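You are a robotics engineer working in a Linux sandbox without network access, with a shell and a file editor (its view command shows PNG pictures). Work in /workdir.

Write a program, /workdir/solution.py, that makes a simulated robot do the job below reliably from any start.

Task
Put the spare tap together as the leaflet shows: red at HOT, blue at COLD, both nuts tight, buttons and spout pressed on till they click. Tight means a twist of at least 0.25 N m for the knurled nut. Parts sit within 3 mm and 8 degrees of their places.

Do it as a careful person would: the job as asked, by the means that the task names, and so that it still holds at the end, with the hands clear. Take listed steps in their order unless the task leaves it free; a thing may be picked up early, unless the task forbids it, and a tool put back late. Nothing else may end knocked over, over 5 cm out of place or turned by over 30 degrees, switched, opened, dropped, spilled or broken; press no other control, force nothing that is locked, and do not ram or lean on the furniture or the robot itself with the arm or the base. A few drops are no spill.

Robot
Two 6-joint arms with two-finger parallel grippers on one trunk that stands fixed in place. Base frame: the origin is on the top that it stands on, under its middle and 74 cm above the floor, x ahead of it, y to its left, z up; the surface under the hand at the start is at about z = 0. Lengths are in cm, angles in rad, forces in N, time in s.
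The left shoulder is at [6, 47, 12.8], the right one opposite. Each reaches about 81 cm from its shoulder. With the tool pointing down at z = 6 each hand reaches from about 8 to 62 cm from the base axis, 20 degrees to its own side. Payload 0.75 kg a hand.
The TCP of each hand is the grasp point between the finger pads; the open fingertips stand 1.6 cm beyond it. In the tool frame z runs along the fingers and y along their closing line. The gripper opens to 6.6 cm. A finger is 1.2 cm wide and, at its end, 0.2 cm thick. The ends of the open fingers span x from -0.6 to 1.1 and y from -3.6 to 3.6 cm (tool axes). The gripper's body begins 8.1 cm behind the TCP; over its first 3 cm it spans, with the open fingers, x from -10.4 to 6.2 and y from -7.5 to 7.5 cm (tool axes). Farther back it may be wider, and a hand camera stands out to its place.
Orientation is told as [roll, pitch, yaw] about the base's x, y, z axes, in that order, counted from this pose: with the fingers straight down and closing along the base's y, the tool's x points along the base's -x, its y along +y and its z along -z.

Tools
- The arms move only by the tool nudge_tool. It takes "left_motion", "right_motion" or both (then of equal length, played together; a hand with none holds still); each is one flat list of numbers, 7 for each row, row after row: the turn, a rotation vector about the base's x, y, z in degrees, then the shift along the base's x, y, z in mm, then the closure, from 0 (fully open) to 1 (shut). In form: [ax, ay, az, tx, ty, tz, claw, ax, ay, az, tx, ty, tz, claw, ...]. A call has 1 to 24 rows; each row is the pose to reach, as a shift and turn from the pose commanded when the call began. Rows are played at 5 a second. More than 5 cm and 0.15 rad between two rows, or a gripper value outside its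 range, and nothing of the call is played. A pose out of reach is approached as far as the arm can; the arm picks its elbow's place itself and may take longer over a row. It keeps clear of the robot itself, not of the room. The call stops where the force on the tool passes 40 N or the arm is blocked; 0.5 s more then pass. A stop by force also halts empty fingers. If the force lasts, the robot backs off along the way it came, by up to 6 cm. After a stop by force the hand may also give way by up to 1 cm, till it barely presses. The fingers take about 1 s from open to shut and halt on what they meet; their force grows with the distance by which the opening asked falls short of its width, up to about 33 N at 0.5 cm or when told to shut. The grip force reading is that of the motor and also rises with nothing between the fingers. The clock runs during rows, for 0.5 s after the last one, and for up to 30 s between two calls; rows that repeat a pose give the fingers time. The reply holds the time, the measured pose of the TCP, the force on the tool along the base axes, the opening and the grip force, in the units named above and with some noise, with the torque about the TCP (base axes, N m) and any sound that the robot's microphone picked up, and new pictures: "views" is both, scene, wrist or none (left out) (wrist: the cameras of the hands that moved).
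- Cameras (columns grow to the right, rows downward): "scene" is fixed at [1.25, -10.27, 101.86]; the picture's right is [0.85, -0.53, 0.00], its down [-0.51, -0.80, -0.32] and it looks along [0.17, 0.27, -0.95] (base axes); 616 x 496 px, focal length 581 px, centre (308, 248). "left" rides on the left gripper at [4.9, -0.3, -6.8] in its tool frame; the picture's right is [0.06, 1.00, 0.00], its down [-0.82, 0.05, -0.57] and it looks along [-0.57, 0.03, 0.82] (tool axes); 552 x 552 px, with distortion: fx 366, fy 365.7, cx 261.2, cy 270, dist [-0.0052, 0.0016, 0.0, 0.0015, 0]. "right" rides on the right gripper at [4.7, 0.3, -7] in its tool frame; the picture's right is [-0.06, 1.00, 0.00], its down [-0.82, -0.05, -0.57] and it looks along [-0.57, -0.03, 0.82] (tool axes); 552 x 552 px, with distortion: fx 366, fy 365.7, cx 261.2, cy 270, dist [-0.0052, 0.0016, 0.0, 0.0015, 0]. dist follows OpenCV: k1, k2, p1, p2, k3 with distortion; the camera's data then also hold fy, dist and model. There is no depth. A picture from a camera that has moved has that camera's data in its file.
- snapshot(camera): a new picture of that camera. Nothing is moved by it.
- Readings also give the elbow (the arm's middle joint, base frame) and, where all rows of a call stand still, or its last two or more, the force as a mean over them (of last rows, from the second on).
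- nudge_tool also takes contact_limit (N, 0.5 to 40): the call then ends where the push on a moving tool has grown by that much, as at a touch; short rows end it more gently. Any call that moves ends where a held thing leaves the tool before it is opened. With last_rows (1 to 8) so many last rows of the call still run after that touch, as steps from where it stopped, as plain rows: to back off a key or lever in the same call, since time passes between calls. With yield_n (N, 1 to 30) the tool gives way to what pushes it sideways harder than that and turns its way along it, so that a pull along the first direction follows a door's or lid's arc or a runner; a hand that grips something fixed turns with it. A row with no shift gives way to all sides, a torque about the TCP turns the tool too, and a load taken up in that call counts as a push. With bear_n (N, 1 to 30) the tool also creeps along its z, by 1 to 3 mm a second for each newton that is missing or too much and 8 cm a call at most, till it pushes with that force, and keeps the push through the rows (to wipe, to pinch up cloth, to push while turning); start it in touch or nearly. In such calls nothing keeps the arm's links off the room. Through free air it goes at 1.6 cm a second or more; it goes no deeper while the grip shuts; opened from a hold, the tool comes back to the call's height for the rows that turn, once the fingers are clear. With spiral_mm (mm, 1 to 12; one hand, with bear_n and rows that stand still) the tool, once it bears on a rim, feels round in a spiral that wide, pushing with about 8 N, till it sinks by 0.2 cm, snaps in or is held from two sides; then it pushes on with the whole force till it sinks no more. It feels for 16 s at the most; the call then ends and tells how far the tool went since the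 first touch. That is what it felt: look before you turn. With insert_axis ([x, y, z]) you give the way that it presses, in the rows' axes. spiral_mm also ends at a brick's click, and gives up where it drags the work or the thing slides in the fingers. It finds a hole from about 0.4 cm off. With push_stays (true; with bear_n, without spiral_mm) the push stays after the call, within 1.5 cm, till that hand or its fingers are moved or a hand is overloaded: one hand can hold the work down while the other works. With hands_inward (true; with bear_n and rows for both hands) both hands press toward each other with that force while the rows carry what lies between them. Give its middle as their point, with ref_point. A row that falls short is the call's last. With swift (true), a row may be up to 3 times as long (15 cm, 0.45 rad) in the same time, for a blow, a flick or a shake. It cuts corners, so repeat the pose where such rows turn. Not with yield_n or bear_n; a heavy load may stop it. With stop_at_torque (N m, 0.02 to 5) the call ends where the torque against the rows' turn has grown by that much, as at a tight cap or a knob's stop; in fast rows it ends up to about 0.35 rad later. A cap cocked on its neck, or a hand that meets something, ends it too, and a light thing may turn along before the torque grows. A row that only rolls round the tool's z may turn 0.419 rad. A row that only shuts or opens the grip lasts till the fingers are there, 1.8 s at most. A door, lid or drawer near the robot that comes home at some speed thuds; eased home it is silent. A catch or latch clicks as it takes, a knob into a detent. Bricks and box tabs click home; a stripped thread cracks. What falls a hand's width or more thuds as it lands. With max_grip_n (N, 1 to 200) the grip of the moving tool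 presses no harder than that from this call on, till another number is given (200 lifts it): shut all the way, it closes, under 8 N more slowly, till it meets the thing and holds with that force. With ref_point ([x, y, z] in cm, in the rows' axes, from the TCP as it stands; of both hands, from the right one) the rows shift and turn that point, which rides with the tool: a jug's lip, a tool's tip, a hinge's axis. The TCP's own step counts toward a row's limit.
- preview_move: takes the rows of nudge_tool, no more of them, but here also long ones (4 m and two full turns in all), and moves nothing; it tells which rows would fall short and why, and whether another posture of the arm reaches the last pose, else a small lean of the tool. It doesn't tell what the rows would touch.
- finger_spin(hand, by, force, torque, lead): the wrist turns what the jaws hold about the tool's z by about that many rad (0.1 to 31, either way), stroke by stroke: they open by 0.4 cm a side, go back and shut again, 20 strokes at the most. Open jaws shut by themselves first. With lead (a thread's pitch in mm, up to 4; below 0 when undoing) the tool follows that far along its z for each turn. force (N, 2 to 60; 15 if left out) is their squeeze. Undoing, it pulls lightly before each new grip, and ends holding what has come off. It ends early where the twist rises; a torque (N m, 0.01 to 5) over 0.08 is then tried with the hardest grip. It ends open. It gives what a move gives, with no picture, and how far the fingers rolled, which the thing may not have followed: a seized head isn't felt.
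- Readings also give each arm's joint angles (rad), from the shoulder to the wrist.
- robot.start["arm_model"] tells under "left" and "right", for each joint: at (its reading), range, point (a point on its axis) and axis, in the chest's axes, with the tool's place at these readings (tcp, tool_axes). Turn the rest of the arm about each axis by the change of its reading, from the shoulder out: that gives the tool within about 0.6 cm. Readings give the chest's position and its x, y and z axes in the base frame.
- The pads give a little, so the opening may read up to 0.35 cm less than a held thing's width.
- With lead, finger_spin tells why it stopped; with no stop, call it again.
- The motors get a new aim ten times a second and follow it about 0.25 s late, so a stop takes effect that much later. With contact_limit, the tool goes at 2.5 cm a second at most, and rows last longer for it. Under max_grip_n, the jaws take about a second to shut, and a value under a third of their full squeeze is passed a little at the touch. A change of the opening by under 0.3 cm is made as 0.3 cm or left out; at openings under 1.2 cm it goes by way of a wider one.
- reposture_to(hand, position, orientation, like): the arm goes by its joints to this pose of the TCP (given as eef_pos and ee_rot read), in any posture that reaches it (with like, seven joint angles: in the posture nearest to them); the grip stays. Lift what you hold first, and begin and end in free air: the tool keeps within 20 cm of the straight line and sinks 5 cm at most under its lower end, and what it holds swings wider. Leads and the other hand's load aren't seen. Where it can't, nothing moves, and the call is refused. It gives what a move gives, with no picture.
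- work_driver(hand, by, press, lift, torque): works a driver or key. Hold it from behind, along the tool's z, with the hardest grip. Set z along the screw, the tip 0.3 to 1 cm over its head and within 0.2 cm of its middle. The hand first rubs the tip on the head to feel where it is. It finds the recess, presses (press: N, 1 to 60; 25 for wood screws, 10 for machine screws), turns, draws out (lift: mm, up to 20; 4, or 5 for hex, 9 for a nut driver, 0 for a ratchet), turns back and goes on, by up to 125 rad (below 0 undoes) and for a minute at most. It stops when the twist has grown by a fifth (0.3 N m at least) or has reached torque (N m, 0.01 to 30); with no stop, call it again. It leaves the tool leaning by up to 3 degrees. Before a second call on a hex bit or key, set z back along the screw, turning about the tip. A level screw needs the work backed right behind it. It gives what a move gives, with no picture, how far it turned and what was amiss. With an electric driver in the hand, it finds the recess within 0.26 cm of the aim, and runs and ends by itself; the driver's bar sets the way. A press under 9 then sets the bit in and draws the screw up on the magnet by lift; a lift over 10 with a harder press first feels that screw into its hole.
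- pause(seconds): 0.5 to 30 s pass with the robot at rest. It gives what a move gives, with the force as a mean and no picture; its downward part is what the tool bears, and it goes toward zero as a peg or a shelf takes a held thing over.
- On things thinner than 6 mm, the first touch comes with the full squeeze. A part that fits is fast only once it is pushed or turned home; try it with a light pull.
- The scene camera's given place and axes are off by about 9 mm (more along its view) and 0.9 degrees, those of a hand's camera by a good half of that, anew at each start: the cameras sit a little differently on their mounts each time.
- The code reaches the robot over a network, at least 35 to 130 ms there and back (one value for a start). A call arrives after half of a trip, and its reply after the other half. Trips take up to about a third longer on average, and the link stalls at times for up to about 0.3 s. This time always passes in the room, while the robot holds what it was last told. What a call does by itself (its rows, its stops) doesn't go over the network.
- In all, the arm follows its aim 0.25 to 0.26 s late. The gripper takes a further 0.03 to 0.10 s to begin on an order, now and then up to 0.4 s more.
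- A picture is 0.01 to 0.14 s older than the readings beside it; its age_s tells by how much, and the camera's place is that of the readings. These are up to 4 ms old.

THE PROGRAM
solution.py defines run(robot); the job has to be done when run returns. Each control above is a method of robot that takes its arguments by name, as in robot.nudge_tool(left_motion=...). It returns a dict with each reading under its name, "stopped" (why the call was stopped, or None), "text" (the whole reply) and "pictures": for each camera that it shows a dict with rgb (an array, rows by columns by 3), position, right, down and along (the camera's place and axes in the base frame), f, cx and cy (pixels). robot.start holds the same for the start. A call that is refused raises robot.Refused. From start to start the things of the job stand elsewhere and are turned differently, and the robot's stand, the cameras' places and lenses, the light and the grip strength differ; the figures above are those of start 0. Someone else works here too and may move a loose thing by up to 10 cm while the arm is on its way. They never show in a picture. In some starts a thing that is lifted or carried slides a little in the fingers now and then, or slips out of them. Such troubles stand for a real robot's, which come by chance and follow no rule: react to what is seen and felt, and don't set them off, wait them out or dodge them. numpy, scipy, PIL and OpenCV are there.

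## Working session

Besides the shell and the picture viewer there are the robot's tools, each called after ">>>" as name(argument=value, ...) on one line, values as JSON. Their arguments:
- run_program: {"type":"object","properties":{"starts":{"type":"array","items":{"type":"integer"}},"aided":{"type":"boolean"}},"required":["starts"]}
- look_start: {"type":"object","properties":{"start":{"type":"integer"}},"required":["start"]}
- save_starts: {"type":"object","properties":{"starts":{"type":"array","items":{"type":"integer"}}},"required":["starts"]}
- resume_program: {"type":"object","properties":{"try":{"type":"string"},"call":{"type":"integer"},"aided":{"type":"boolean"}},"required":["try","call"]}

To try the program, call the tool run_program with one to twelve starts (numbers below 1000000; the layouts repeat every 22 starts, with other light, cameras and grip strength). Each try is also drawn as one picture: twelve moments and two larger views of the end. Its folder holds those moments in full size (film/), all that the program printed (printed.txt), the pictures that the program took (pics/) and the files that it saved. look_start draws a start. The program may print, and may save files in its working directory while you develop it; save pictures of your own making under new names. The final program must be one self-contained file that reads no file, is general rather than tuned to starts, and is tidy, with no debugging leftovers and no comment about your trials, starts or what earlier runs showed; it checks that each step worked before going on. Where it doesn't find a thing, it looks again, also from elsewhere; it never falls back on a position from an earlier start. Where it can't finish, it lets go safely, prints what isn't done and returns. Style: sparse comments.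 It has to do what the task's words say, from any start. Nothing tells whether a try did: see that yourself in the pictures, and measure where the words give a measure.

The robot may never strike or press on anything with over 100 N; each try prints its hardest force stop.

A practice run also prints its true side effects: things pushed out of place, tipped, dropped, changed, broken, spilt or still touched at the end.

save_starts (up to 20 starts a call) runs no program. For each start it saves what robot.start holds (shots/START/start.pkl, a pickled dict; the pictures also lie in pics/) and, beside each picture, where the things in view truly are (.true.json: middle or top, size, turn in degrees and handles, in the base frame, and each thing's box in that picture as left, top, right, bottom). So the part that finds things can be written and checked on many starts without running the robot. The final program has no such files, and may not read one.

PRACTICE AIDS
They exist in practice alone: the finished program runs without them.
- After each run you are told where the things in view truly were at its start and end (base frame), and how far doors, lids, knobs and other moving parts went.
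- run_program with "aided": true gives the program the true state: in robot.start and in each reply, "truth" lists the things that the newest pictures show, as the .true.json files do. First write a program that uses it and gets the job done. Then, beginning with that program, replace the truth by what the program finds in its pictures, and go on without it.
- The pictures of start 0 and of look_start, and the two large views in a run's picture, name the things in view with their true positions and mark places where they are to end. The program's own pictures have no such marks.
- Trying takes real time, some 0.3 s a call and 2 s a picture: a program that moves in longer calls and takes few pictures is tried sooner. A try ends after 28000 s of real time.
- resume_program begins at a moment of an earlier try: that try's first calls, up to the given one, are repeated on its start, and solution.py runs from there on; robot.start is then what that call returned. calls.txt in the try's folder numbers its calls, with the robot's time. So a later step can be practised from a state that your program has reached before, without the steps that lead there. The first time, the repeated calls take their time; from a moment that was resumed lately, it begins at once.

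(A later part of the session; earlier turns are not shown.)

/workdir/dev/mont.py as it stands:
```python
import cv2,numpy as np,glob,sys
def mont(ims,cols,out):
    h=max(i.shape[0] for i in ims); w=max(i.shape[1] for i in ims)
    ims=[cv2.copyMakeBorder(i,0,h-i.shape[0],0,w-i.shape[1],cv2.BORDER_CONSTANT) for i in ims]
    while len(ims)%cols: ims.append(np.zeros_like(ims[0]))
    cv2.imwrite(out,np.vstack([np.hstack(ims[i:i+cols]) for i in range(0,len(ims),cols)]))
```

View /workdir/pics/m1.png

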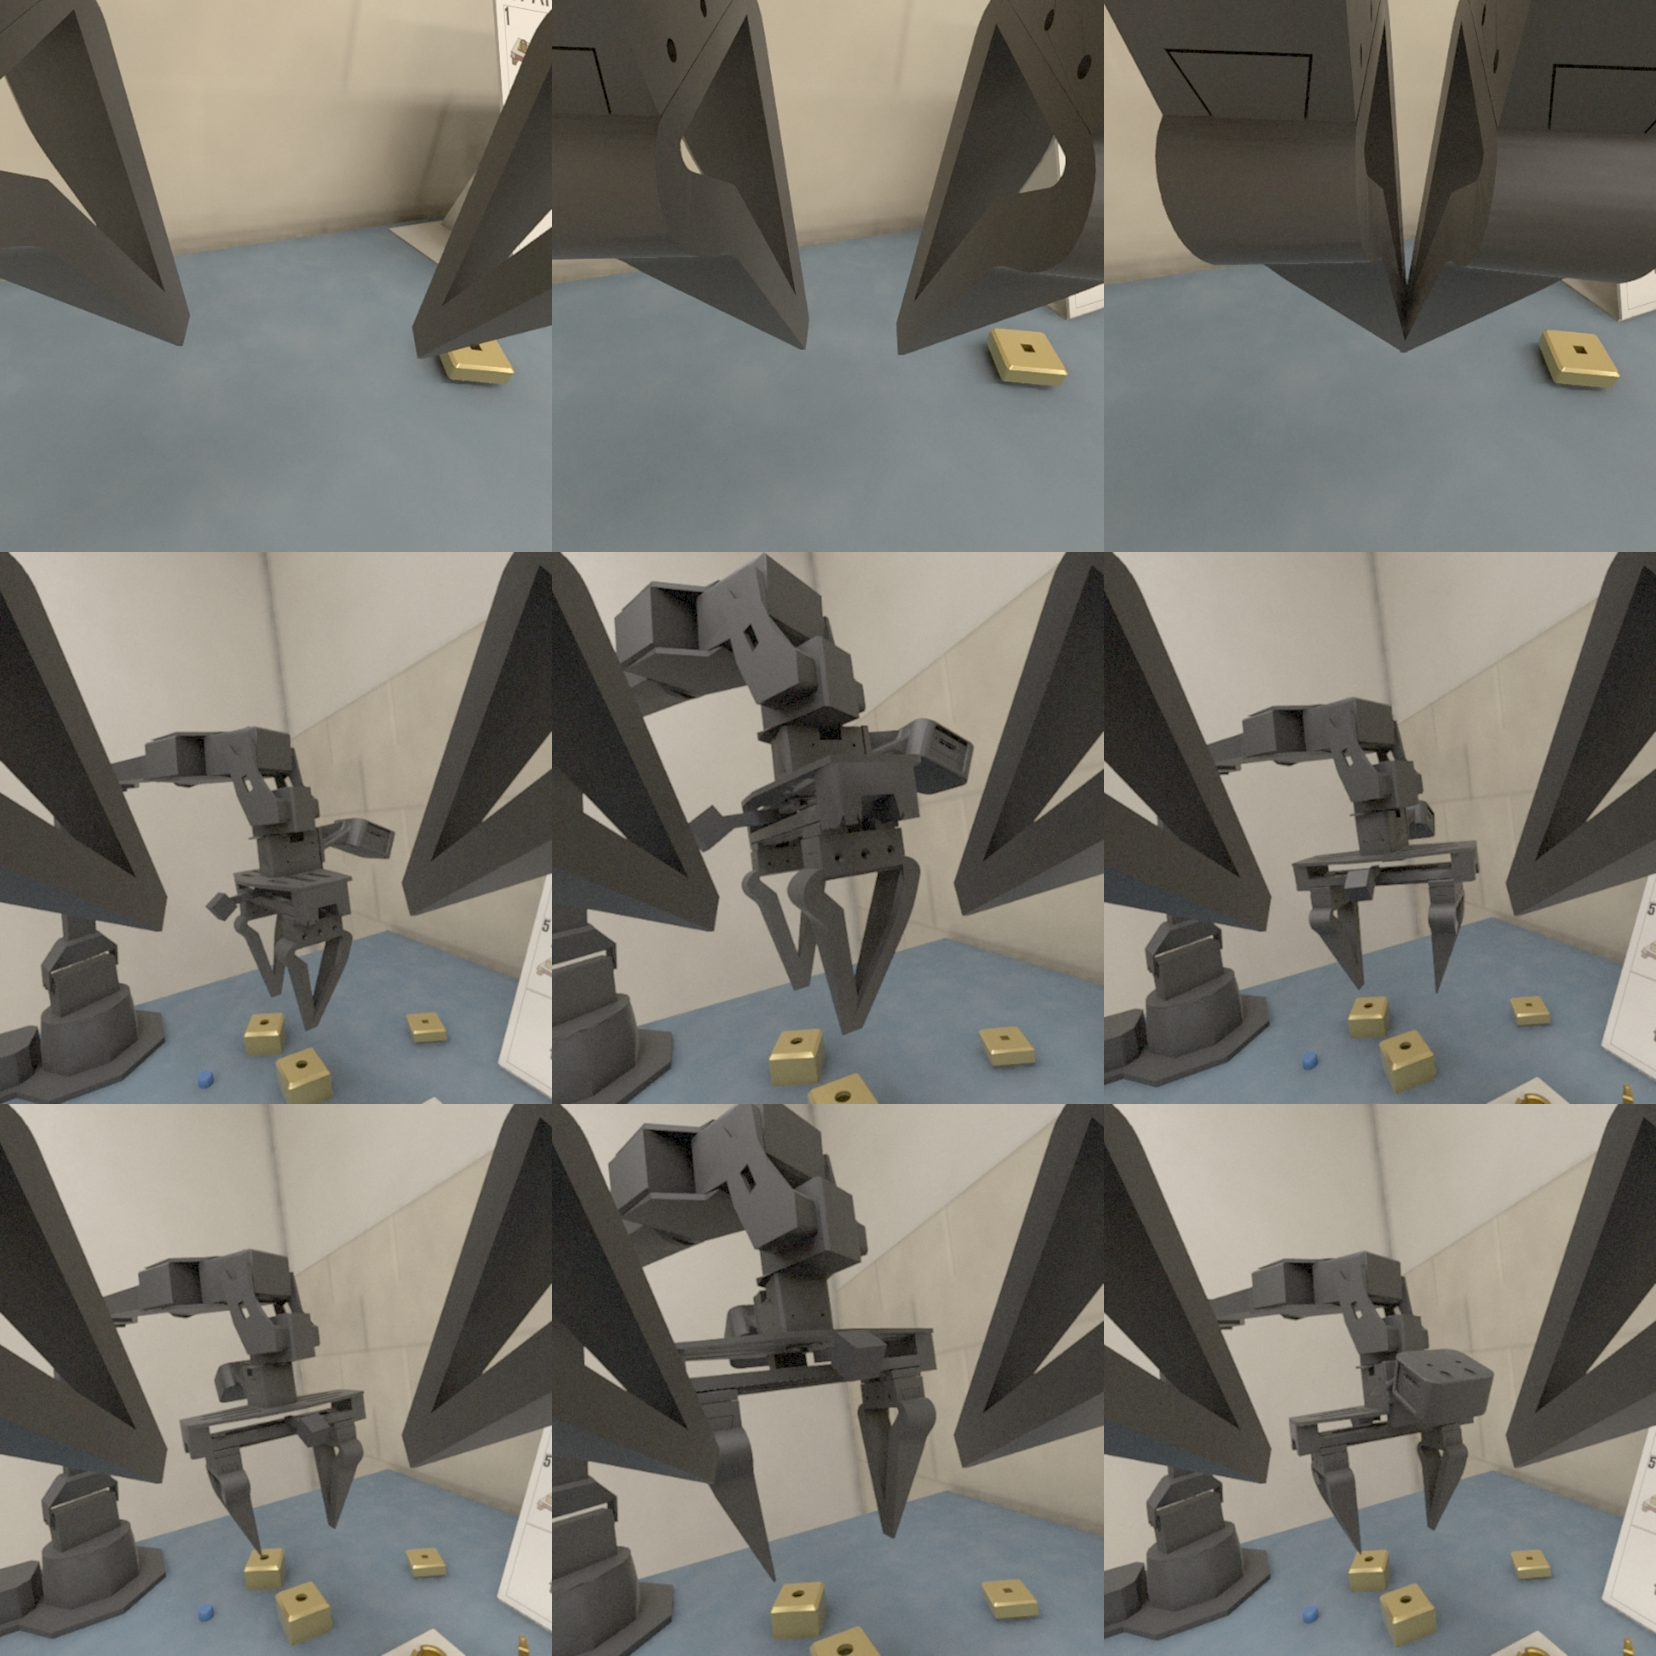

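```bash
mkdir -p /workdir/dev/src; cd /workdir; cat > dev/src/a_geom.py <<'EOF'
"""Assemble the spare tap. Lengths are in cm; poses are 4x4 matrices."""
import itertools

import cv2
import numpy as np
from scipy.spatial.transform import Rotation

norm = np.linalg.norm
rad = np.radians
EX, EY, EZ = np.eye(3)


# ---------------------------------------------------------------- geometry

def unit(v):
    return v / (norm(v, axis=-1, keepdims=True) + 1e-12)


def rot(v):
    x, y, z = v
    a = np.sqrt(x * x + y * y + z * z) + 1e-12
    k = np.array([[0, -z, y], [z, 0, -x], [-y, x, 0]]) / a
    return np.eye(3) + np.sin(a) * k + (1 - np.cos(a)) * k @ k


def rotvec(R):
    return Rotation.from_matrix(R[:3, :3]).as_rotvec()


def pose(p=(0, 0, 0), R=None):
    T = np.eye(4)
    T[:3, 3] = p
    if R is not None:
        T[:3, :3] = R
    return T


def turn(axis, degrees):
    return pose(R=rot(axis * rad(degrees)))


def inv(T):
    return pose(-T[:3, :3].T @ T[:3, 3], T[:3, :3].T)


def apply(T, p):
    return np.asarray(p) @ T[:3, :3].T + T[:3, 3]


def twist(x):
    return pose(x[:3], rot(x[3:]))


def untwist(T):
    return np.r_[T[:3, 3], rotvec(T)]


def shifted(T, d):
    return pose(T[:3, 3] + d, T[:3, :3])


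def blend(A, B, s):
    return pose(A[:3, 3] * (1 - s) + B[:3, 3] * s, rot(rotvec(B[:3, :3] @ A[:3, :3].T) * s) @ A[:3, :3])


def distance(A, B):
    return norm(A[:3, 3] - B[:3, 3])


def angle(A, B):
    return np.degrees(np.arccos(np.clip((np.sum(A[:3, :3] * B[:3, :3]) - 1) / 2, -1, 1)))


def tilt(T):
    return np.degrees(np.arccos(np.clip(T[2, 2], -1, 1)))


def heading(T):
    return np.degrees(np.arctan2(T[1, 0] - T[0, 1], T[0, 0] + T[1, 1]))


def standing(x, y, yaw=0.0, z=0.0):
    return pose((x, y, z), rot(EZ * rad(yaw)))


def adjoint(T):
    """Maps a small twist in T's own frame to the frame that T is given in."""
    A = np.zeros((6, 6))
    A[:3, :3] = A[3:, 3:] = T[:3, :3]
    A[:3, 3:] = np.cross(T[:3, 3], T[:3, :3].T).T
    return A


def spread(shift, degrees):
    """Covariance of a twist with these standard deviations."""
    return np.diag(np.r_[np.broadcast_to(shift, 3), rad(np.broadcast_to(degrees, 3))] ** 2)


# ------------------------------------------------------------ solid models

TABLE, BRASS, WHITE, RED, BLUE, WOOD, DARK, HOLE = range(8)


def circle(r, z, n=28):
    a = (np.arange(n) + 0.5) * 2 * np.pi / n
    return np.c_[1.004 * r * np.cos(a), 1.004 * r * np.sin(a), np.full(n, z)]


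def rect(hx, hy, z, r=0.0):
    steps = (0.0, 45.0, 90.0) if r else (0.0,)
    return np.array([[sx * (hx - r) + r * np.cos(rad(90 * k + a)), sy * (hy - r) + r * np.sin(rad(90 * k + a)), z]
                     for k, (sx, sy) in enumerate(((1, 1), (-1, 1), (-1, -1), (1, -1))) for a in steps])


class Model:
    """Convex pieces for ray casting and collisions, and points along their edges for fitting."""

    def __init__(self, spacing=0.2):
        self.spacing = spacing
        self.pieces, self.edges = [], []

    def loft(self, rings, material, at=(0, 0, 0), convex=True, fitted=True):
        V = np.array(rings, float) + at
        nxt = np.roll(V, -1, 1)
        side = unit(np.cross(nxt[1:] - V[:-1], V[1:] - nxt[:-1]) * np.sign(
            np.cross(V[0] - V[0].mean(0), nxt[0] - V[0]).sum(0) @ (V[1].mean(0) - V[0].mean(0))))
        cap = unit(np.cross(V - V.mean(1, keepdims=True), nxt - V).sum(1))
        cap *= np.sign(cap[0] @ (V[1].mean(0) - V[0].mean(0)))
        for a, b in [(0, len(V) - 1)] if convex else [(k, k + 1) for k in range(len(V) - 1)]:
            pts = V[a:b + 1].reshape(-1, 3)
            n = np.vstack([side[a:b].reshape(-1, 3), -cap[a], cap[b]])
            centre = pts.mean(0)
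            self.pieces.append((n, (pts @ n.T).max(0), material, centre, norm(pts - centre, axis=1).max(), pts))
        if fitted:
            faces = np.concatenate([np.broadcast_to(-cap[0], V[:1].shape), side, np.broadcast_to(cap[-1], V[:1].shape)])
            self._edge(V, nxt, faces[:-1], faces[1:], material)
            self._edge(V[:-1], V[1:], np.roll(side, 1, 1), side, material)
        return self

    def box(self, lo, hi, material, fitted=True):
        c, h = (np.array(lo) + hi) / 2, (np.array(hi) - lo) / 2
        return self.loft([rect(h[0], h[1], -h[2]), rect(h[0], h[1], h[2])], material, c, fitted=fitted)

    def hole(self, ring, up=1.0):
        n = np.broadcast_to(EZ * up, ring.shape)
        a, b = ring, np.roll(ring, -1, 0)
        self._edge(a, b, n, unit(np.cross(EZ, b - a)), HOLE)
        return self

    def _edge(self, a, b, n1, n2, material):
        rows = np.concatenate([a, b, n1, n2], -1).reshape(-1, 12)
        self.edges.append(np.c_[rows, np.full(len(rows), material)])

    def done(self):
        E = np.vstack(self.edges)
        length = norm(E[:, 3:6] - E[:, :3], axis=1)
        count = np.maximum(1, np.round(length / self.spacing)).astype(int)
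        self.edge_of = i = np.repeat(np.arange(len(E)), count)
        self.share = np.concatenate([(np.arange(c) + 0.5) / c for c in count])[:, None]
        self.points = E[i, :3] * (1 - self.share) + E[i, 3:6] * self.share
        self.tangent = unit(E[i, 3:6] - E[i, :3])
        self.n1, self.n2, self.material = E[i, 6:9], E[i, 9:12], E[i, 12].astype(int)
        self.length = (length / count)[i]
        self.corners = np.vstack([p[5] for p in self.pieces])
        self.centre = (self.corners.min(0) + self.corners.max(0)) / 2
        self.radius = norm(self.corners - self.centre, axis=1).max()
        return self

    def cast(self, origin, rays):
        """Distance and material of the first hit of each unit ray."""
        depth, material = np.full(len(rays), np.inf), np.zeros(len(rays), int)
        for n, d, mat, centre, radius, _ in self.pieces:
            c = centre - origin
            i = np.flatnonzero(c @ c - np.maximum(rays @ c, 0) ** 2 < radius ** 2)
            if len(i):
                slope = rays[i] @ n.T + 1e-12
                t = (d - n @ origin) / slope
                enter = np.where(slope < 0, t, -np.inf).max(1)
                hit = (enter < np.where(slope > 0, t, np.inf).min(1)) & (enter > 0) & (enter < depth[i])
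                depth[i[hit]], material[i[hit]] = enter[hit], mat
        return depth, material

    def clearance(self, points, limit=3.0):
        """Roughly the distance of each point from the model, up to the limit."""
        out = np.full(len(points), float(limit))
        for n, d, _, centre, radius, _ in self.pieces:
            i = np.flatnonzero(((points - centre) ** 2).sum(1) < (radius + limit) ** 2)
            if len(i):
                out[i] = np.minimum(out[i], (points[i] @ n.T - d).max(1))
        return out
EOF
cat > dev/src/c_view.py <<'EOF'


# ------------------------------------------------------------------ vision

def ramp(x, lo, hi):
    return np.clip((x - lo) / (hi - lo), 0, 1)


class View:
    """A picture with its lens, and maps of how much each pixel looks like each material."""

    def __init__(self, picture, balance):
        self.f, self.fy = picture["f"], picture.get("fy", picture["f"])
        self.cx, self.cy = picture["cx"], picture["cy"]
        self.dist = np.array(picture.get("dist", np.zeros(5)), float)
        u, _, vt = np.linalg.svd(np.array([picture["right"], picture["down"], picture["along"]], float).T)
        self.told = pose(picture["position"], u @ vt)
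        self.rgb = cv2.GaussianBlur(picture["rgb"].astype(np.float32), (0, 0), 0.7)
        self.height, self.width = self.rgb.shape[:2]
        r, g, b = np.moveaxis(np.log(self.rgb + 6), 2, 0)
        self.yellow = (r + g) / 2 - b - balance[0]
        self.red = r - g - balance[1]
        self.light = (r + g + b) / 3
        self.maps = np.dstack([self.yellow, self.red, self.light]).astype(np.float32)
        self.blocked = np.zeros(self.rgb.shape[:2], np.float32)

    def _distortion(self, x, y):
        k1, k2, p1, p2, k3 = self.dist
        r2 = np.minimum(x * x + y * y, 3)
        k = r2 * (k1 + r2 * (k2 + r2 * k3))
        return x * k + 2 * p1 * x * y + p2 * (r2 + 2 * x * x), y * k + p1 * (r2 + 2 * y * y) + 2 * p2 * x * y

    def project(self, P):
        z = np.maximum(P[..., 2], 0.5)
        x, y = P[..., 0] / z, P[..., 1] / z
        dx, dy = self._distortion(np.clip(x, -2, 2), np.clip(y, -2, 2))
        return np.stack([(x + dx) * self.f + self.cx, (y + dy) * self.fy + self.cy], -1)

    def rays(self, uv):
        x, y = (uv[..., 0] - self.cx) / self.f, (uv[..., 1] - self.cy) / self.fy
        dx, dy = self._distortion(x, y)
        return unit(np.stack([x - dx, y - dy, np.ones_like(x)], -1))

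    def inside(self, uv, margin=3):
        return (uv > margin).all(-1) & (uv[..., 0] < self.width - 1 - margin) & (uv[..., 1] < self.height - 1 - margin)

    def sample(self, image, uv):
        flat = uv.reshape(len(uv), -1, 2).astype(np.float32)
        out = cv2.remap(image, flat[..., 0], flat[..., 1], cv2.INTER_LINEAR, borderMode=cv2.BORDER_REPLICATE)
        return out.reshape(uv.shape[:-1] + image.shape[2:])

    def mask(self, model, T):
        out = np.zeros((self.height, self.width), np.uint8)
        for piece in model.pieces:
            P = apply(T, piece[5])
            P = P[P[:, 2] > 0.5]
            if len(P) > 2:
                cv2.fillConvexPoly(out, cv2.convexHull(np.round(self.project(P) * 8).astype(np.int32)), 1, shift=3)
        return out


def cast(bodies, rays):
    """First hit of camera rays among (model, pose in the camera) pairs."""
    depth, material = np.full(len(rays), np.inf), np.zeros(len(rays), int)
    for model, T in bodies:
        c = apply(T, model.centre)
        if len(rays) and c @ c - max((rays @ c).max(), 0) ** 2 < model.radius ** 2:
            d, m = model.cast(inv(T)[:3, 3], rays @ T[:3, :3])
            material = np.where(d < depth, m, material)
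            depth = np.minimum(d, depth)
    return depth, material


def contrast(maps, inner, outer):
    """A value that falls from 1 to 0 where the inner material gives way to the outer one."""
    yellow, red, light = np.moveaxis(maps, -1, 0)
    if inner == outer or inner == HOLE:
        return light * (-2.0 if inner == HOLE else 2.0)
    if RED in (inner, outer):
        value, first = ramp(red - 0.3 * np.maximum(yellow - 0.4, 0), *((0.15, 0.8) if BRASS not in (inner, outer) else (0.4, 0.9))), RED
    elif DARK in (inner, outer):
        value, first = -1.2 * light, DARK
    elif BLUE in (inner, outer):
        value, first = ramp(-yellow, *((0.08, 0.45) if TABLE in (inner, outer) else (-0.6, 0.4))), BLUE
    elif TABLE in (inner, outer):
        value, first = -ramp(yellow, 0.08, 0.6 if WHITE not in (inner, outer) else 0.4), TABLE
    elif WHITE in (inner, outer):
        value, first = -ramp(yellow, 0.5, 1.0), WHITE
    else:
        value, first = ramp(red - 0.35 * yellow, 0.0, 0.25), WOOD
    return value if inner == first else -value


class Outline:
    """The visible edge points of a posed model, and what the picture shows across them."""

    def __init__(self, view, model, T, others=(), reach=8, inner_edges=True):
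        P = apply(T, model.points)
        eye = inv(T)[:3, 3] - model.points
        f1, f2 = (model.n1 * eye).sum(1), (model.n2 * eye).sum(1)
        hole = model.material == HOLE
        i = np.flatnonzero(np.where(hole, f1 > 0.25 * norm(eye, axis=1), f1 * f2 < 0) & (P[:, 2] > 1.5))
        uv = view.project(P[i])
        along = view.project(P[i] + 0.01 * model.tangent[i] @ T[:3, :3].T) - uv
        normal = unit(along[:, ::-1] * [1, -1])
        outward = np.where(hole[i, None], -model.n2[i], model.n1[i] / np.abs(f1[i, None]) + model.n2[i] / np.abs(f2[i, None]))
        normal *= np.sign(((view.project(P[i] + 0.01 * unit(outward) @ T[:3, :3].T) - uv) * normal).sum(1))[:, None]
        weight = np.minimum(norm(along, axis=1) * 100 * model.length[i] / 6, 1)
        keep = view.inside(uv)
        i, uv, normal, weight = i[keep], uv[keep], normal[keep], weight[keep]
        own = norm(P[i], axis=1)
        bodies = [(model, T), *others]
        ahead, _ = cast(bodies, unit(P[i]) if len(i) else P[i])
        behind, outer = cast(bodies, view.rays(uv + 2.5 * normal))
        inner = model.material[i]
        keep = (ahead > own - 0.12) & ((behind > own + 0.05) | (inner == HOLE) | ((outer != inner) & (behind > own - 0.3)))
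        if not inner_edges:
            keep &= inner != outer
        self.in_picture = weight[keep].sum()
        if keep.any():
            keep &= view.sample(view.blocked, uv) < 0.01
        self.index, self.uv, self.normal = i[keep], uv[keep], normal[keep]
        self.inner, self.outer = inner[keep], outer[keep]
        self.weight = weight[keep] * np.where(self.inner == self.outer, 0.3, 1)
        self.view, self.points, self.reach = view, model.points[self.index], reach
        if len(self.index):
            self._scan()

    def _scan(self):
        steps = np.arange(-self.reach - 2, self.reach + 3)
        at = self.uv[:, None] + steps[:, None] * self.normal[:, None]
        maps, rgb = self.view.sample(self.view.maps, at), self.view.sample(self.view.rgb, at)
        value = np.zeros(at.shape[:2])
        for a, b in set(zip(self.inner, self.outer)):
            k = (self.inner == a) & (self.outer == b)
            value[k] = contrast(maps[k], a, b)
        fall = 0.5 * (value[:, :-4] + value[:, 1:-3] - value[:, 3:-1] - value[:, 4:])
        same = (self.inner == self.outer)[:, None]
        self.score = np.clip(np.where(same, np.abs(fall), fall), 0, 1)
        self.score[self.view.sample(self.view.blocked, at[:, 2:-2]) > 0.01] = 0
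        self.slope = norm(rgb[:, 2:] - rgb[:, :-2], axis=2)
        self.steps = steps[2:-2]

    def match(self, expected, sigma):
        """Offset and strength of the likeliest edge near the expected offsets."""
        rows = np.arange(len(expected))
        k = (self.score * (0.02 + np.exp(-0.5 * ((self.steps - expected[:, None]) / sigma) ** 2))).argmax(1)
        strength = self.score[rows, k]
        near = np.clip(k[:, None] + [0, 1, 2], 1, self.slope.shape[1] - 2)
        j = near[rows, self.slope[rows[:, None], near].argmax(1)]
        a, b, c = (self.slope[rows, j + d] for d in (-1, 0, 1))
        peak = (b >= a) & (b >= c)
        fine = np.clip(0.5 * (a - c) / np.minimum(a - 2 * b + c, -1e-6), -0.5, 0.5)
        return np.where(peak, j - 1 + fine, k) - self.reach, ramp(strength, 0.06, 0.4) * np.where(peak, 1, 0.4)

    def offsets(self, T):
        """How far each point has moved along its normal at pose T, and the derivative by a twist."""
        P = apply(T, self.points)
        n = self.normal * self.view.f / P[:, 2:]
        g = np.c_[n, -(n * P[:, :2]).sum(1) / P[:, 2]] @ T[:3, :3]
        return ((self.view.project(P) - self.uv) * self.normal).sum(1), np.c_[g, np.cross(self.points, g)]


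class Fit:
    """A model's pose in a picture; info is what the picture tells about a twist in the model's frame."""

    def __init__(self, T, info=None, pull=None, quality=0.0, amount=0.0, seen=0.0):
        self.T, self.quality, self.amount, self.seen = T, quality, amount, seen
        self.info = np.zeros((6, 6)) if info is None else info
        self.pull = np.zeros(6) if pull is None else pull


def fit(view, model, T, cov, others=(), reaches=(12, 5, 3), start=None):
    """Refine the pose T, known up to the covariance cov, from the model's edges."""
    prior, T0, T = np.linalg.inv(cov), T, T if start is None else start
    for reach in reaches:
        line = Outline(view, model, T, others, reach, inner_edges=reach < 6)
        if len(line.index) < 6:
            return Fit(T0)
        for sigma in np.geomspace(max(reach * 0.7, 2), max(reach * 0.2, 1.2), 4):
            offset, J = line.offsets(T)
            found, strength = line.match(offset, sigma)
            scale = max(sigma * 0.5, 0.6)
            x, away = np.zeros(6), untwist(inv(T0) @ T)
            for _ in range(3):
                error = found - offset - J @ x
                w = line.weight * strength / (1 + (error / scale) ** 2) ** 1.5 / (1.5 * scale) ** 2
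                H = J.T @ (J * w[:, None])
                x = np.linalg.solve(H + prior, J.T @ (w * (found - offset)) - prior @ away)
            T = T @ twist(x)
    error = found - line.offsets(T)[0]
    good = line.weight * strength * (np.abs(error) < 1.3)
    main = line.inner != line.outer
    return Fit(T, H, J.T @ (w * error), good[main].sum() / (line.weight[main].sum() + 1), good.sum(),
               line.weight.sum() / (line.in_picture + 1e-6))
EOF
cat > dev/models_dev.py <<'EOF'
# parametrised models for measuring
DIM = dict(
 deck=dict(hx=4.5,hy=14.5,top=4.0,th=2.0,r=.2,py=10.0,ph=2.3,pr=.3,pt=.5,sr=1.6,sh=2.0,sc=.12,qh=1.0,qt=3.5,qc=.15),
 cover=dict(h=2.6,H=3.3,r=.3,c=.3,cz=.3,hr=.7),
 handle=dict(h=2.2,H=2.1,r=.3,c=.3,cz=.3,z0=.7,hh=.45),
 flange=dict(h=2.7,H=1.4,r=.3,c=.3,cz=.3,hh=1.05),
 nut=dict(r=2.0,H=1.6,c=.06,hr=.8),
 button=dict(r=1.0,H=1.2,c=.15,cz=.15),
 cart=dict(r=1.05,bh=1.6,lx=1.45,ly=.22,l0=1.6,l1=2.0,cr=.62,ch=3.2,sh=.4,st=5.3,tr=.28,H=6.3),
)
def build(name,d,colour=RED):
    g=type('d',(),d); m=Model(.35 if name=='deck' else .15)
    if name=='deck':
        m.loft([rect(g.hx,g.hy,g.top-g.th,g.r),rect(g.hx,g.hy,g.top,g.r)],WHITE)
        for y in (-g.py,0,g.py):
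            m.loft([rect(g.ph,g.ph,0,g.pr),rect(g.ph,g.ph,g.pt-.08,g.pr),rect(g.ph-.08,g.ph-.08,g.pt,g.pr-.08)],BRASS,(0,y,g.top))
            if y: m.loft([circle(g.sr,g.pt),circle(g.sr,g.sh-g.sc),circle(g.sr-g.sc,g.sh)],BRASS,(0,y,g.top))
            else: m.loft([rect(g.qh,g.qh,g.pt),rect(g.qh,g.qh,g.qt-g.qc),rect(g.qh-g.qc,g.qh-g.qc,g.qt)],BRASS,(0,y,g.top))
    elif name in('cover','handle','flange'):
        z0=d.get('z0',0)
        m.loft([rect(g.h,g.h,z0,g.r),rect(g.h,g.h,g.H-g.cz,g.r),rect(g.h-g.c,g.h-g.c,g.H,.1)],BRASS)
        m.hole(circle(g.hr,g.H) if name=='cover' else rect(g.hh,g.hh,g.H))
    elif name=='nut':
        m.loft([circle(g.r,0),circle(g.r,g.H-g.c),circle(g.r-g.c,g.H)],BRASS).hole(circle(g.hr,g.H))
    elif name=='button':
        m.loft([circle(g.r,0),circle(g.r,g.H-g.cz),circle(g.r-g.c,g.H)],colour)
    elif name=='cart':
        m.loft([circle(g.r,0),circle(g.r,g.bh)],colour)
        m.box((-g.lx,-g.ly,g.l0),(g.lx,g.ly,g.l1),BRASS)
        m.loft([circle(g.cr,g.bh,16),circle(g.cr,g.ch,16)],BRASS)
        m.box((-g.sh,-g.sh,g.ch),(g.sh,g.sh,g.st),BRASS)
        m.loft([circle(g.tr,g.st,12),circle(g.tr,g.H,12)],BRASS)
    return m.done()
EOF
cat > dev/lib.py <<'EOF'
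import sys,os,glob,json,pickle
sys.path.insert(0,'/workdir/dev')
from mont import mont
for _f in sorted(glob.glob('/workdir/dev/src/*.py')): exec(compile(open(_f).read(),_f,'exec'))
np.set_printoptions(linewidth=200,suppress=True,precision=3)
def loadpic(f):
    d=json.load(open(f[:-4]+'.json')); d['rgb']=cv2.imread(f)[...,::-1].copy(); return d
def table_colour(pic):
    l=np.log(cv2.blur(pic['rgb'].astype('f4'),(5,5))[::4,::4].reshape(-1,3)+6)
    y=(l[:,0]+l[:,1])/2-l[:,2]; r=l[:,0]-l[:,1]; k=(y<np.percentile(y,2)+.08)
    return np.median(y[k]),np.median(r[k])
def draw(view,bodies,s=2,crop=None,gam=.7):
    im=(255*(np.clip(view.rgb[...,::-1],0,255)/255.)**gam).astype('uint8'); im=cv2.resize(im,None,fx=s,fy=s,interpolation=cv2.INTER_CUBIC)
    allp=[]
    for k,(m,T) in enumerate(bodies):
        o=Outline(view,m,T,[b for j,b in enumerate(bodies) if j!=k],3)
        if not len(o.index): continue
        f,st=o.match(np.zeros(len(o.index)),1.5)
        for p,e,a in zip(o.uv,f,st):
            cv2.circle(im,tuple(np.round(((p+.5)*s-.5)*16).astype(int)),12,(0,255,0) if abs(e)<1.3 and a>.3 else (0,0,255),-1,cv2.LINE_AA,4)
        if k==0: allp=o.uv
    if crop and len(allp):
        c=(allp.min(0)+allp.max(0))/2*s; im=cv2.getRectSubPix(im,(crop,crop),(float(round(c[0])),float(round(c[1]))))
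    return im[::-1,::-1].copy()
EOF
cat > dev/t1.py <<'EOF'
exec(open('/workdir/dev/lib.py').read()); exec(open('/workdir/dev/models_dev.py').read())
d='runs/006_start0/pics/'
bal={h:table_colour(loadpic(d+n)) for h,n in (('left','033_left.png'),('right','053_right.png'))}; print(bal)
deck=build('deck',DIM['deck']); out=[]
import time
for n in ['000_right','007_left','009_left','010_left','015_left','016_left','062_right','064_right','065_right']:
    v=View(loadpic(d+n+'.png'),bal[n[4:]]); v.blocked=cv2.dilate((cv2.blur(v.light,(5,5))<3.6).astype('f4'),np.ones((5,5)))
    T0=inv(v.told)@standing(36.5,5); t=time.time()
    f=fit(v,deck,T0,spread(3,10),reaches=(40,25,12,8,5,3))
    print(n,untwist(v.told@f.T)*[1,1,1,57,57,57],round(f.quality,2),round(time.time()-t,2))
    out.append(draw(v,[(deck,f.T)],1)[150:])
mont(out,3,'pics/m1.png')
EOF
python3 dev/t1.py
```

```text
{'left': (np.float32(-0.17798328), np.float32(-0.16397953)), 'right': (np.float32(-0.18005681), np.float32(-0.17586756))}
000_right [33.535  3.97   0.078  0.52   4.359  1.192] 0.62 0.04
007_left [36.641  4.856  0.043 -5.195 -0.547  0.022] 0.17 0.03
009_left [35.823  3.848  1.427 -7.59   3.05   0.036] 0.28 0.03
010_left [34.322  4.741  0.384 -6.421 16.145 -5.033] 0.33 0.03
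015_left [37.389  5.048 -0.602 -3.399 -5.148  0.727] 0.06 0.03
016_left [35.809  3.793 -0.498 -3.345  1.244 -2.423] 0.18 0.04
062_right [36.321  4.564  1.673  5.844 -6.25  -0.201] 0.13 0.03
064_right [34.159  3.389 -0.704  0.166  4.517 -1.43 ] 0.6 0.03
065_right [34.793  2.229  2.513 -5.655  0.534  1.334] 0.4 0.03
```

View /workdir/pics/m1.png

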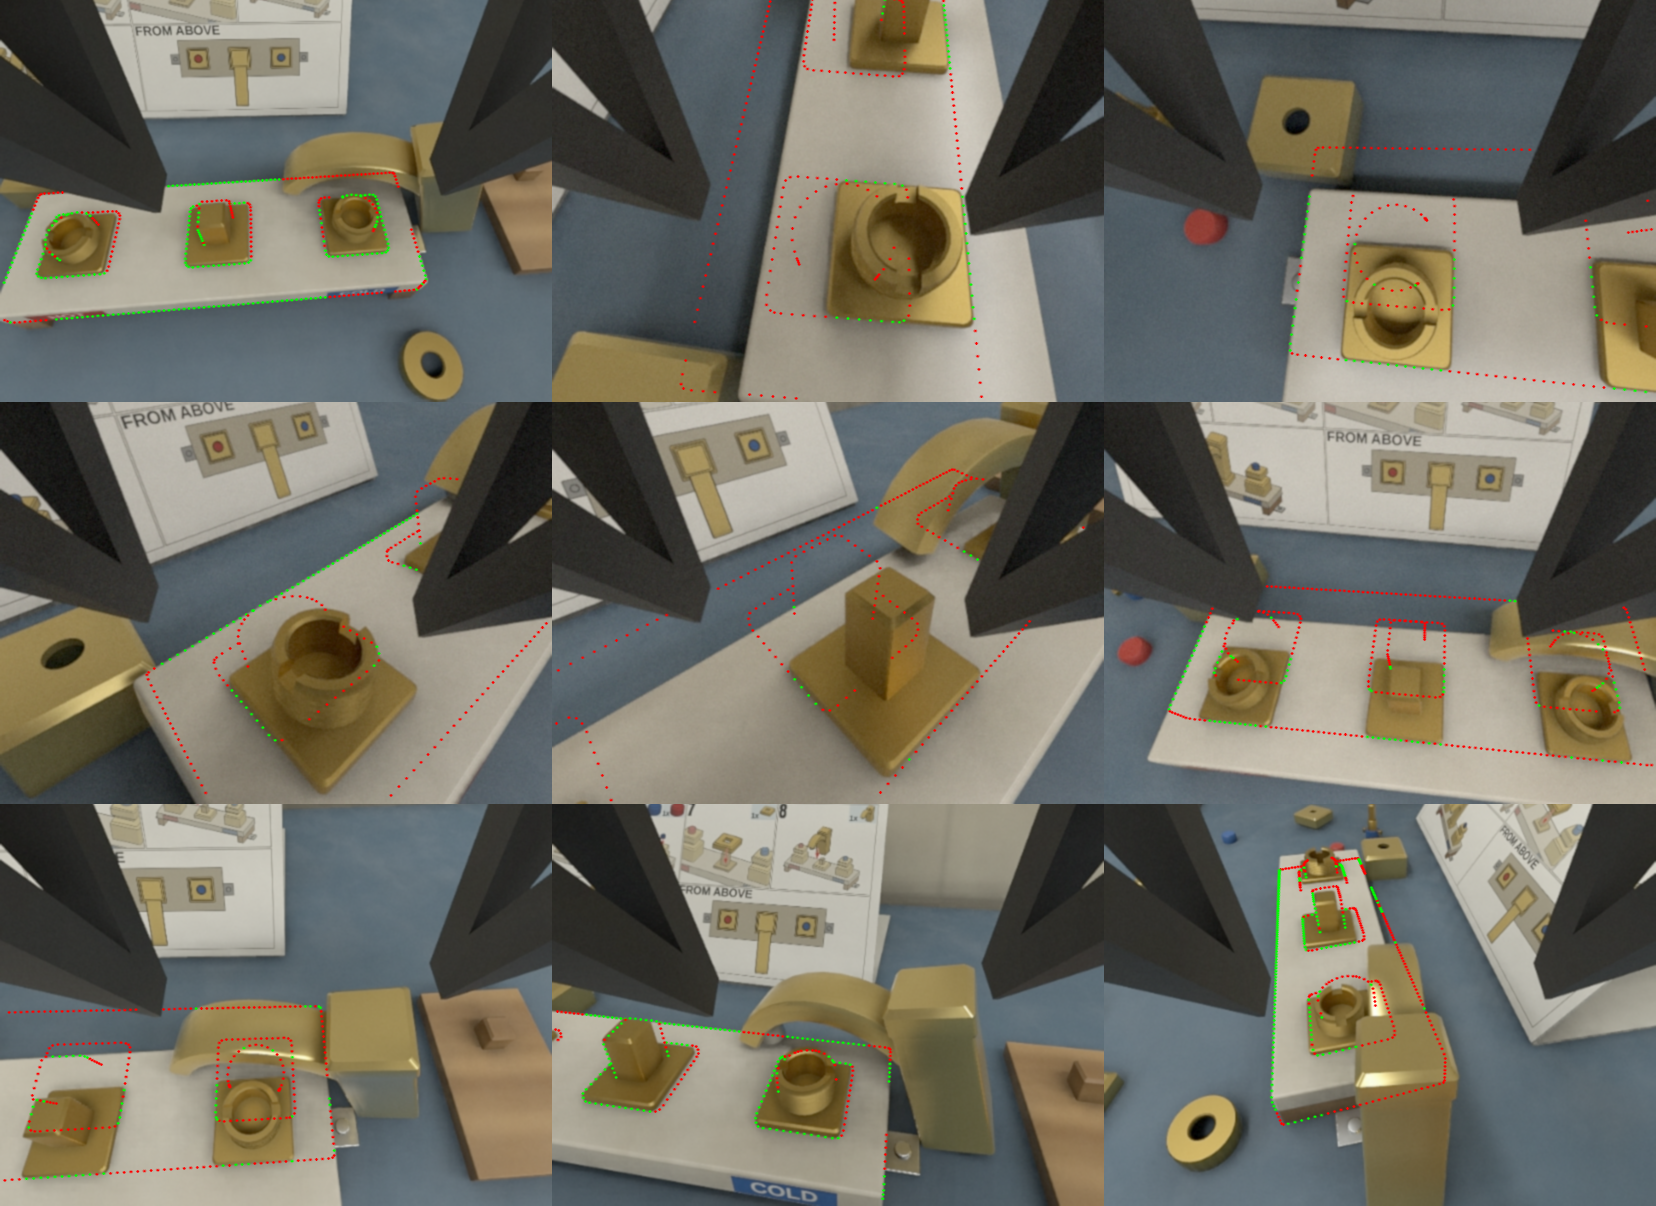

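```bash
cd /workdir; cat > dev/ba.py <<'EOF'
def refine_dims(name,d,obs,free,colour=RED,rounds=((12,8),(8,5),(5,3),(5,3),(3,),(3,)),sig=.3,builder=None,verbose=True):
    """obs: list of dict(view,T0,cov,T,others). joint solve of dims and poses"""
    builder=builder or build
    d=dict(d); d0=dict(d)
    for reaches in rounds:
        m=builder(name,d,colour); E0=np.vstack(m.edges); dP=[]
        for k in free:
            E=np.vstack(builder(name,{**d,k:d[k]+1e-3},colour).edges)[m.edge_of]
            dP.append((E[:,:3]*(1-m.share)+E[:,3:6]*m.share-m.points)/1e-3)
        dP=np.array(dP); n=len(free)
        A=np.eye(n)/sig**2; b=np.array([d0[k]-d[k] for k in free])/sig**2; qs=[]; back=[]
        for o in obs:
            mm=builder(name,d,o['colour']) if 'colour' in o else m
            f=fit(o['view'],mm,o['T0'],o['cov'],o.get('others',()),reaches,start=o.get('T')); o['T']=f.T; o['fit']=f; qs.append(f.quality)
            line=Outline(o['view'],mm,f.T,o.get('others',()),reaches[-1]+1)
            if len(line.index)<6: back.append(None); continue
            off,J=line.offsets(f.T); e,st=line.match(off,reaches[-1]*.6); sc=max(.5,reaches[-1]*.25)
            w=line.weight*st/(1+(e/sc)**2)**1.5/.8**2
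            Jd=np.einsum('kni,ni->nk',dP[:,line.index],J[:,:3]); pr=np.linalg.inv(o['cov'])
            Hp=np.linalg.inv(J.T@(J*w[:,None])+pr); C=Jd.T@(J*w[:,None]); gp=J.T@(w*e)-pr@untwist(inv(o['T0'])@f.T)
            A+=Jd.T@(Jd*w[:,None])-C@Hp@C.T; b+=Jd.T@(w*e)-C@Hp@gp; back.append((Hp,C,gp))
        x=np.linalg.solve(A,b)
        for o,bk in zip(obs,back):
            if bk: o['T']=o['T']@twist(bk[0]@(bk[2]-bk[1].T@x))
        for k,v in zip(free,x): d[k]+=v
    sd=np.sqrt(np.diag(np.linalg.inv(A)))
    if verbose: print(name,' '.join(f'{k}={d[k]:.3f}({s:.3f})' for k,s in zip(free,sd)),'q',np.round(np.percentile(qs,[0,25,50,100]),2))
    return d
def devview(f,bal):
    v=View(loadpic(f),bal); v.blocked=cv2.dilate(cv2.morphologyEx((cv2.blur(v.light,(5,5))<np.percentile(v.light[430:,:25],90)+.25).astype('f4'),cv2.MORPH_OPEN,np.ones((15,15))),np.ones((7,7))); return v
EOF
cat > dev/t1.py <<'EOF'
exec(open('/workdir/dev/lib.py').read()); exec(open('/workdir/dev/models_dev.py').read()); exec(open('/workdir/dev/ba.py').read())
d='runs/006_start0/pics/'
bal={h:table_colour(loadpic(d+n)) for h,n in (('left','033_left.png'),('right','053_right.png'))}
deck=build('deck',DIM['deck']); out=[]; obs=[]
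for n in ['000_right','007_left','009_left','010_left','015_left','016_left','062_right','064_right','065_right','005_left','006_left','012_left','013_left']:
    v=devview(d+n+'.png',bal[n[4:]])
    T0=inv(v.told)@standing(34.2,4.5)
    f=max((fit(v,deck,T0,spread(1,4),reaches=(25,12,8,5,3),start=T0@pose((x,y,0))) for x in (-1,0,1) for y in (-1,0,1)),key=lambda f:f.quality)
    obs.append(dict(view=v,T0=T0,cov=spread(1,4),T=f.T,n=n))
D=refine_dims('deck',DIM['deck'],obs,'hx hy th r ph pr pt sr sh qh qt'.split(),rounds=((12,8),(12,8),(8,5),(8,5),(5,3),(5,3),(3,),(3,)))
deck=build('deck',D)
for o in obs:
    c=inv(o['T']); print(o['n'],'cam pos true-told',(c[:3,3]+[34.2,4.5,0]-o['view'].told[:3,3]).round(2),'rot',np.degrees(rotvec(c@inv(o['view'].told))).round(1),round(o['fit'].quality,2))
    out.append(draw(o['view'],[(deck,o['T'])],1)[150:])
mont(out[:9],3,'pics/m1.png')
EOF
python3 dev/t1.py
```

```text
deck hx=4.512(0.126) hy=14.500(0.300) th=2.000(0.300) r=0.200(0.300) ph=2.205(0.055) pr=0.241(0.035) pt=0.503(0.104) sr=1.552(0.059) sh=2.073(0.214) qh=1.000(0.300) qt=3.500(0.300) q [0.   0.   0.   0.95]
000_right cam pos true-told [ 0.  0. -0.] rot [0. 0. 0.] 0.0
007_left cam pos true-told [-0.58 -1.57  0.43] rot [ 3.3 -0.2  0.7] 0.82
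009_left cam pos true-told [-0. -0. -0.] rot [0. 0. 0.] 0.0
010_left cam pos true-told [ 0. -0. -0.] rot [0. 0. 0.] 0.0
015_left cam pos true-told [-0.  0.  0.] rot [0. 0. 0.] 0.0
016_left cam pos true-told [ 1.12 -0.11  0.06] rot [-0.   0.5  1.9] 0.19
062_right cam pos true-told [-0.  0. -0.] rot [0. 0. 0.] 0.0
064_right cam pos true-told [ 0.  0. -0.] rot [0. 0. 0.] 0.0
065_right cam pos true-told [0.06 0.06 0.02] rot [-0.1 -0.1  0.6] 0.0
005_left cam pos true-told [-0.  0. -0.] rot [0. 0. 0.] 0.0
006_left cam pos true-told [-0.12 -0.83  0.14] rot [ 0.3 -1.   1.1] 0.94
012_left cam pos true-told [-0.  0.  0.] rot [0. 0. 0.] 0.0
013_left cam pos true-told [ 0.09 -0.94  0.19] rot [ 0.8 -0.1  1.6] 0.95
```

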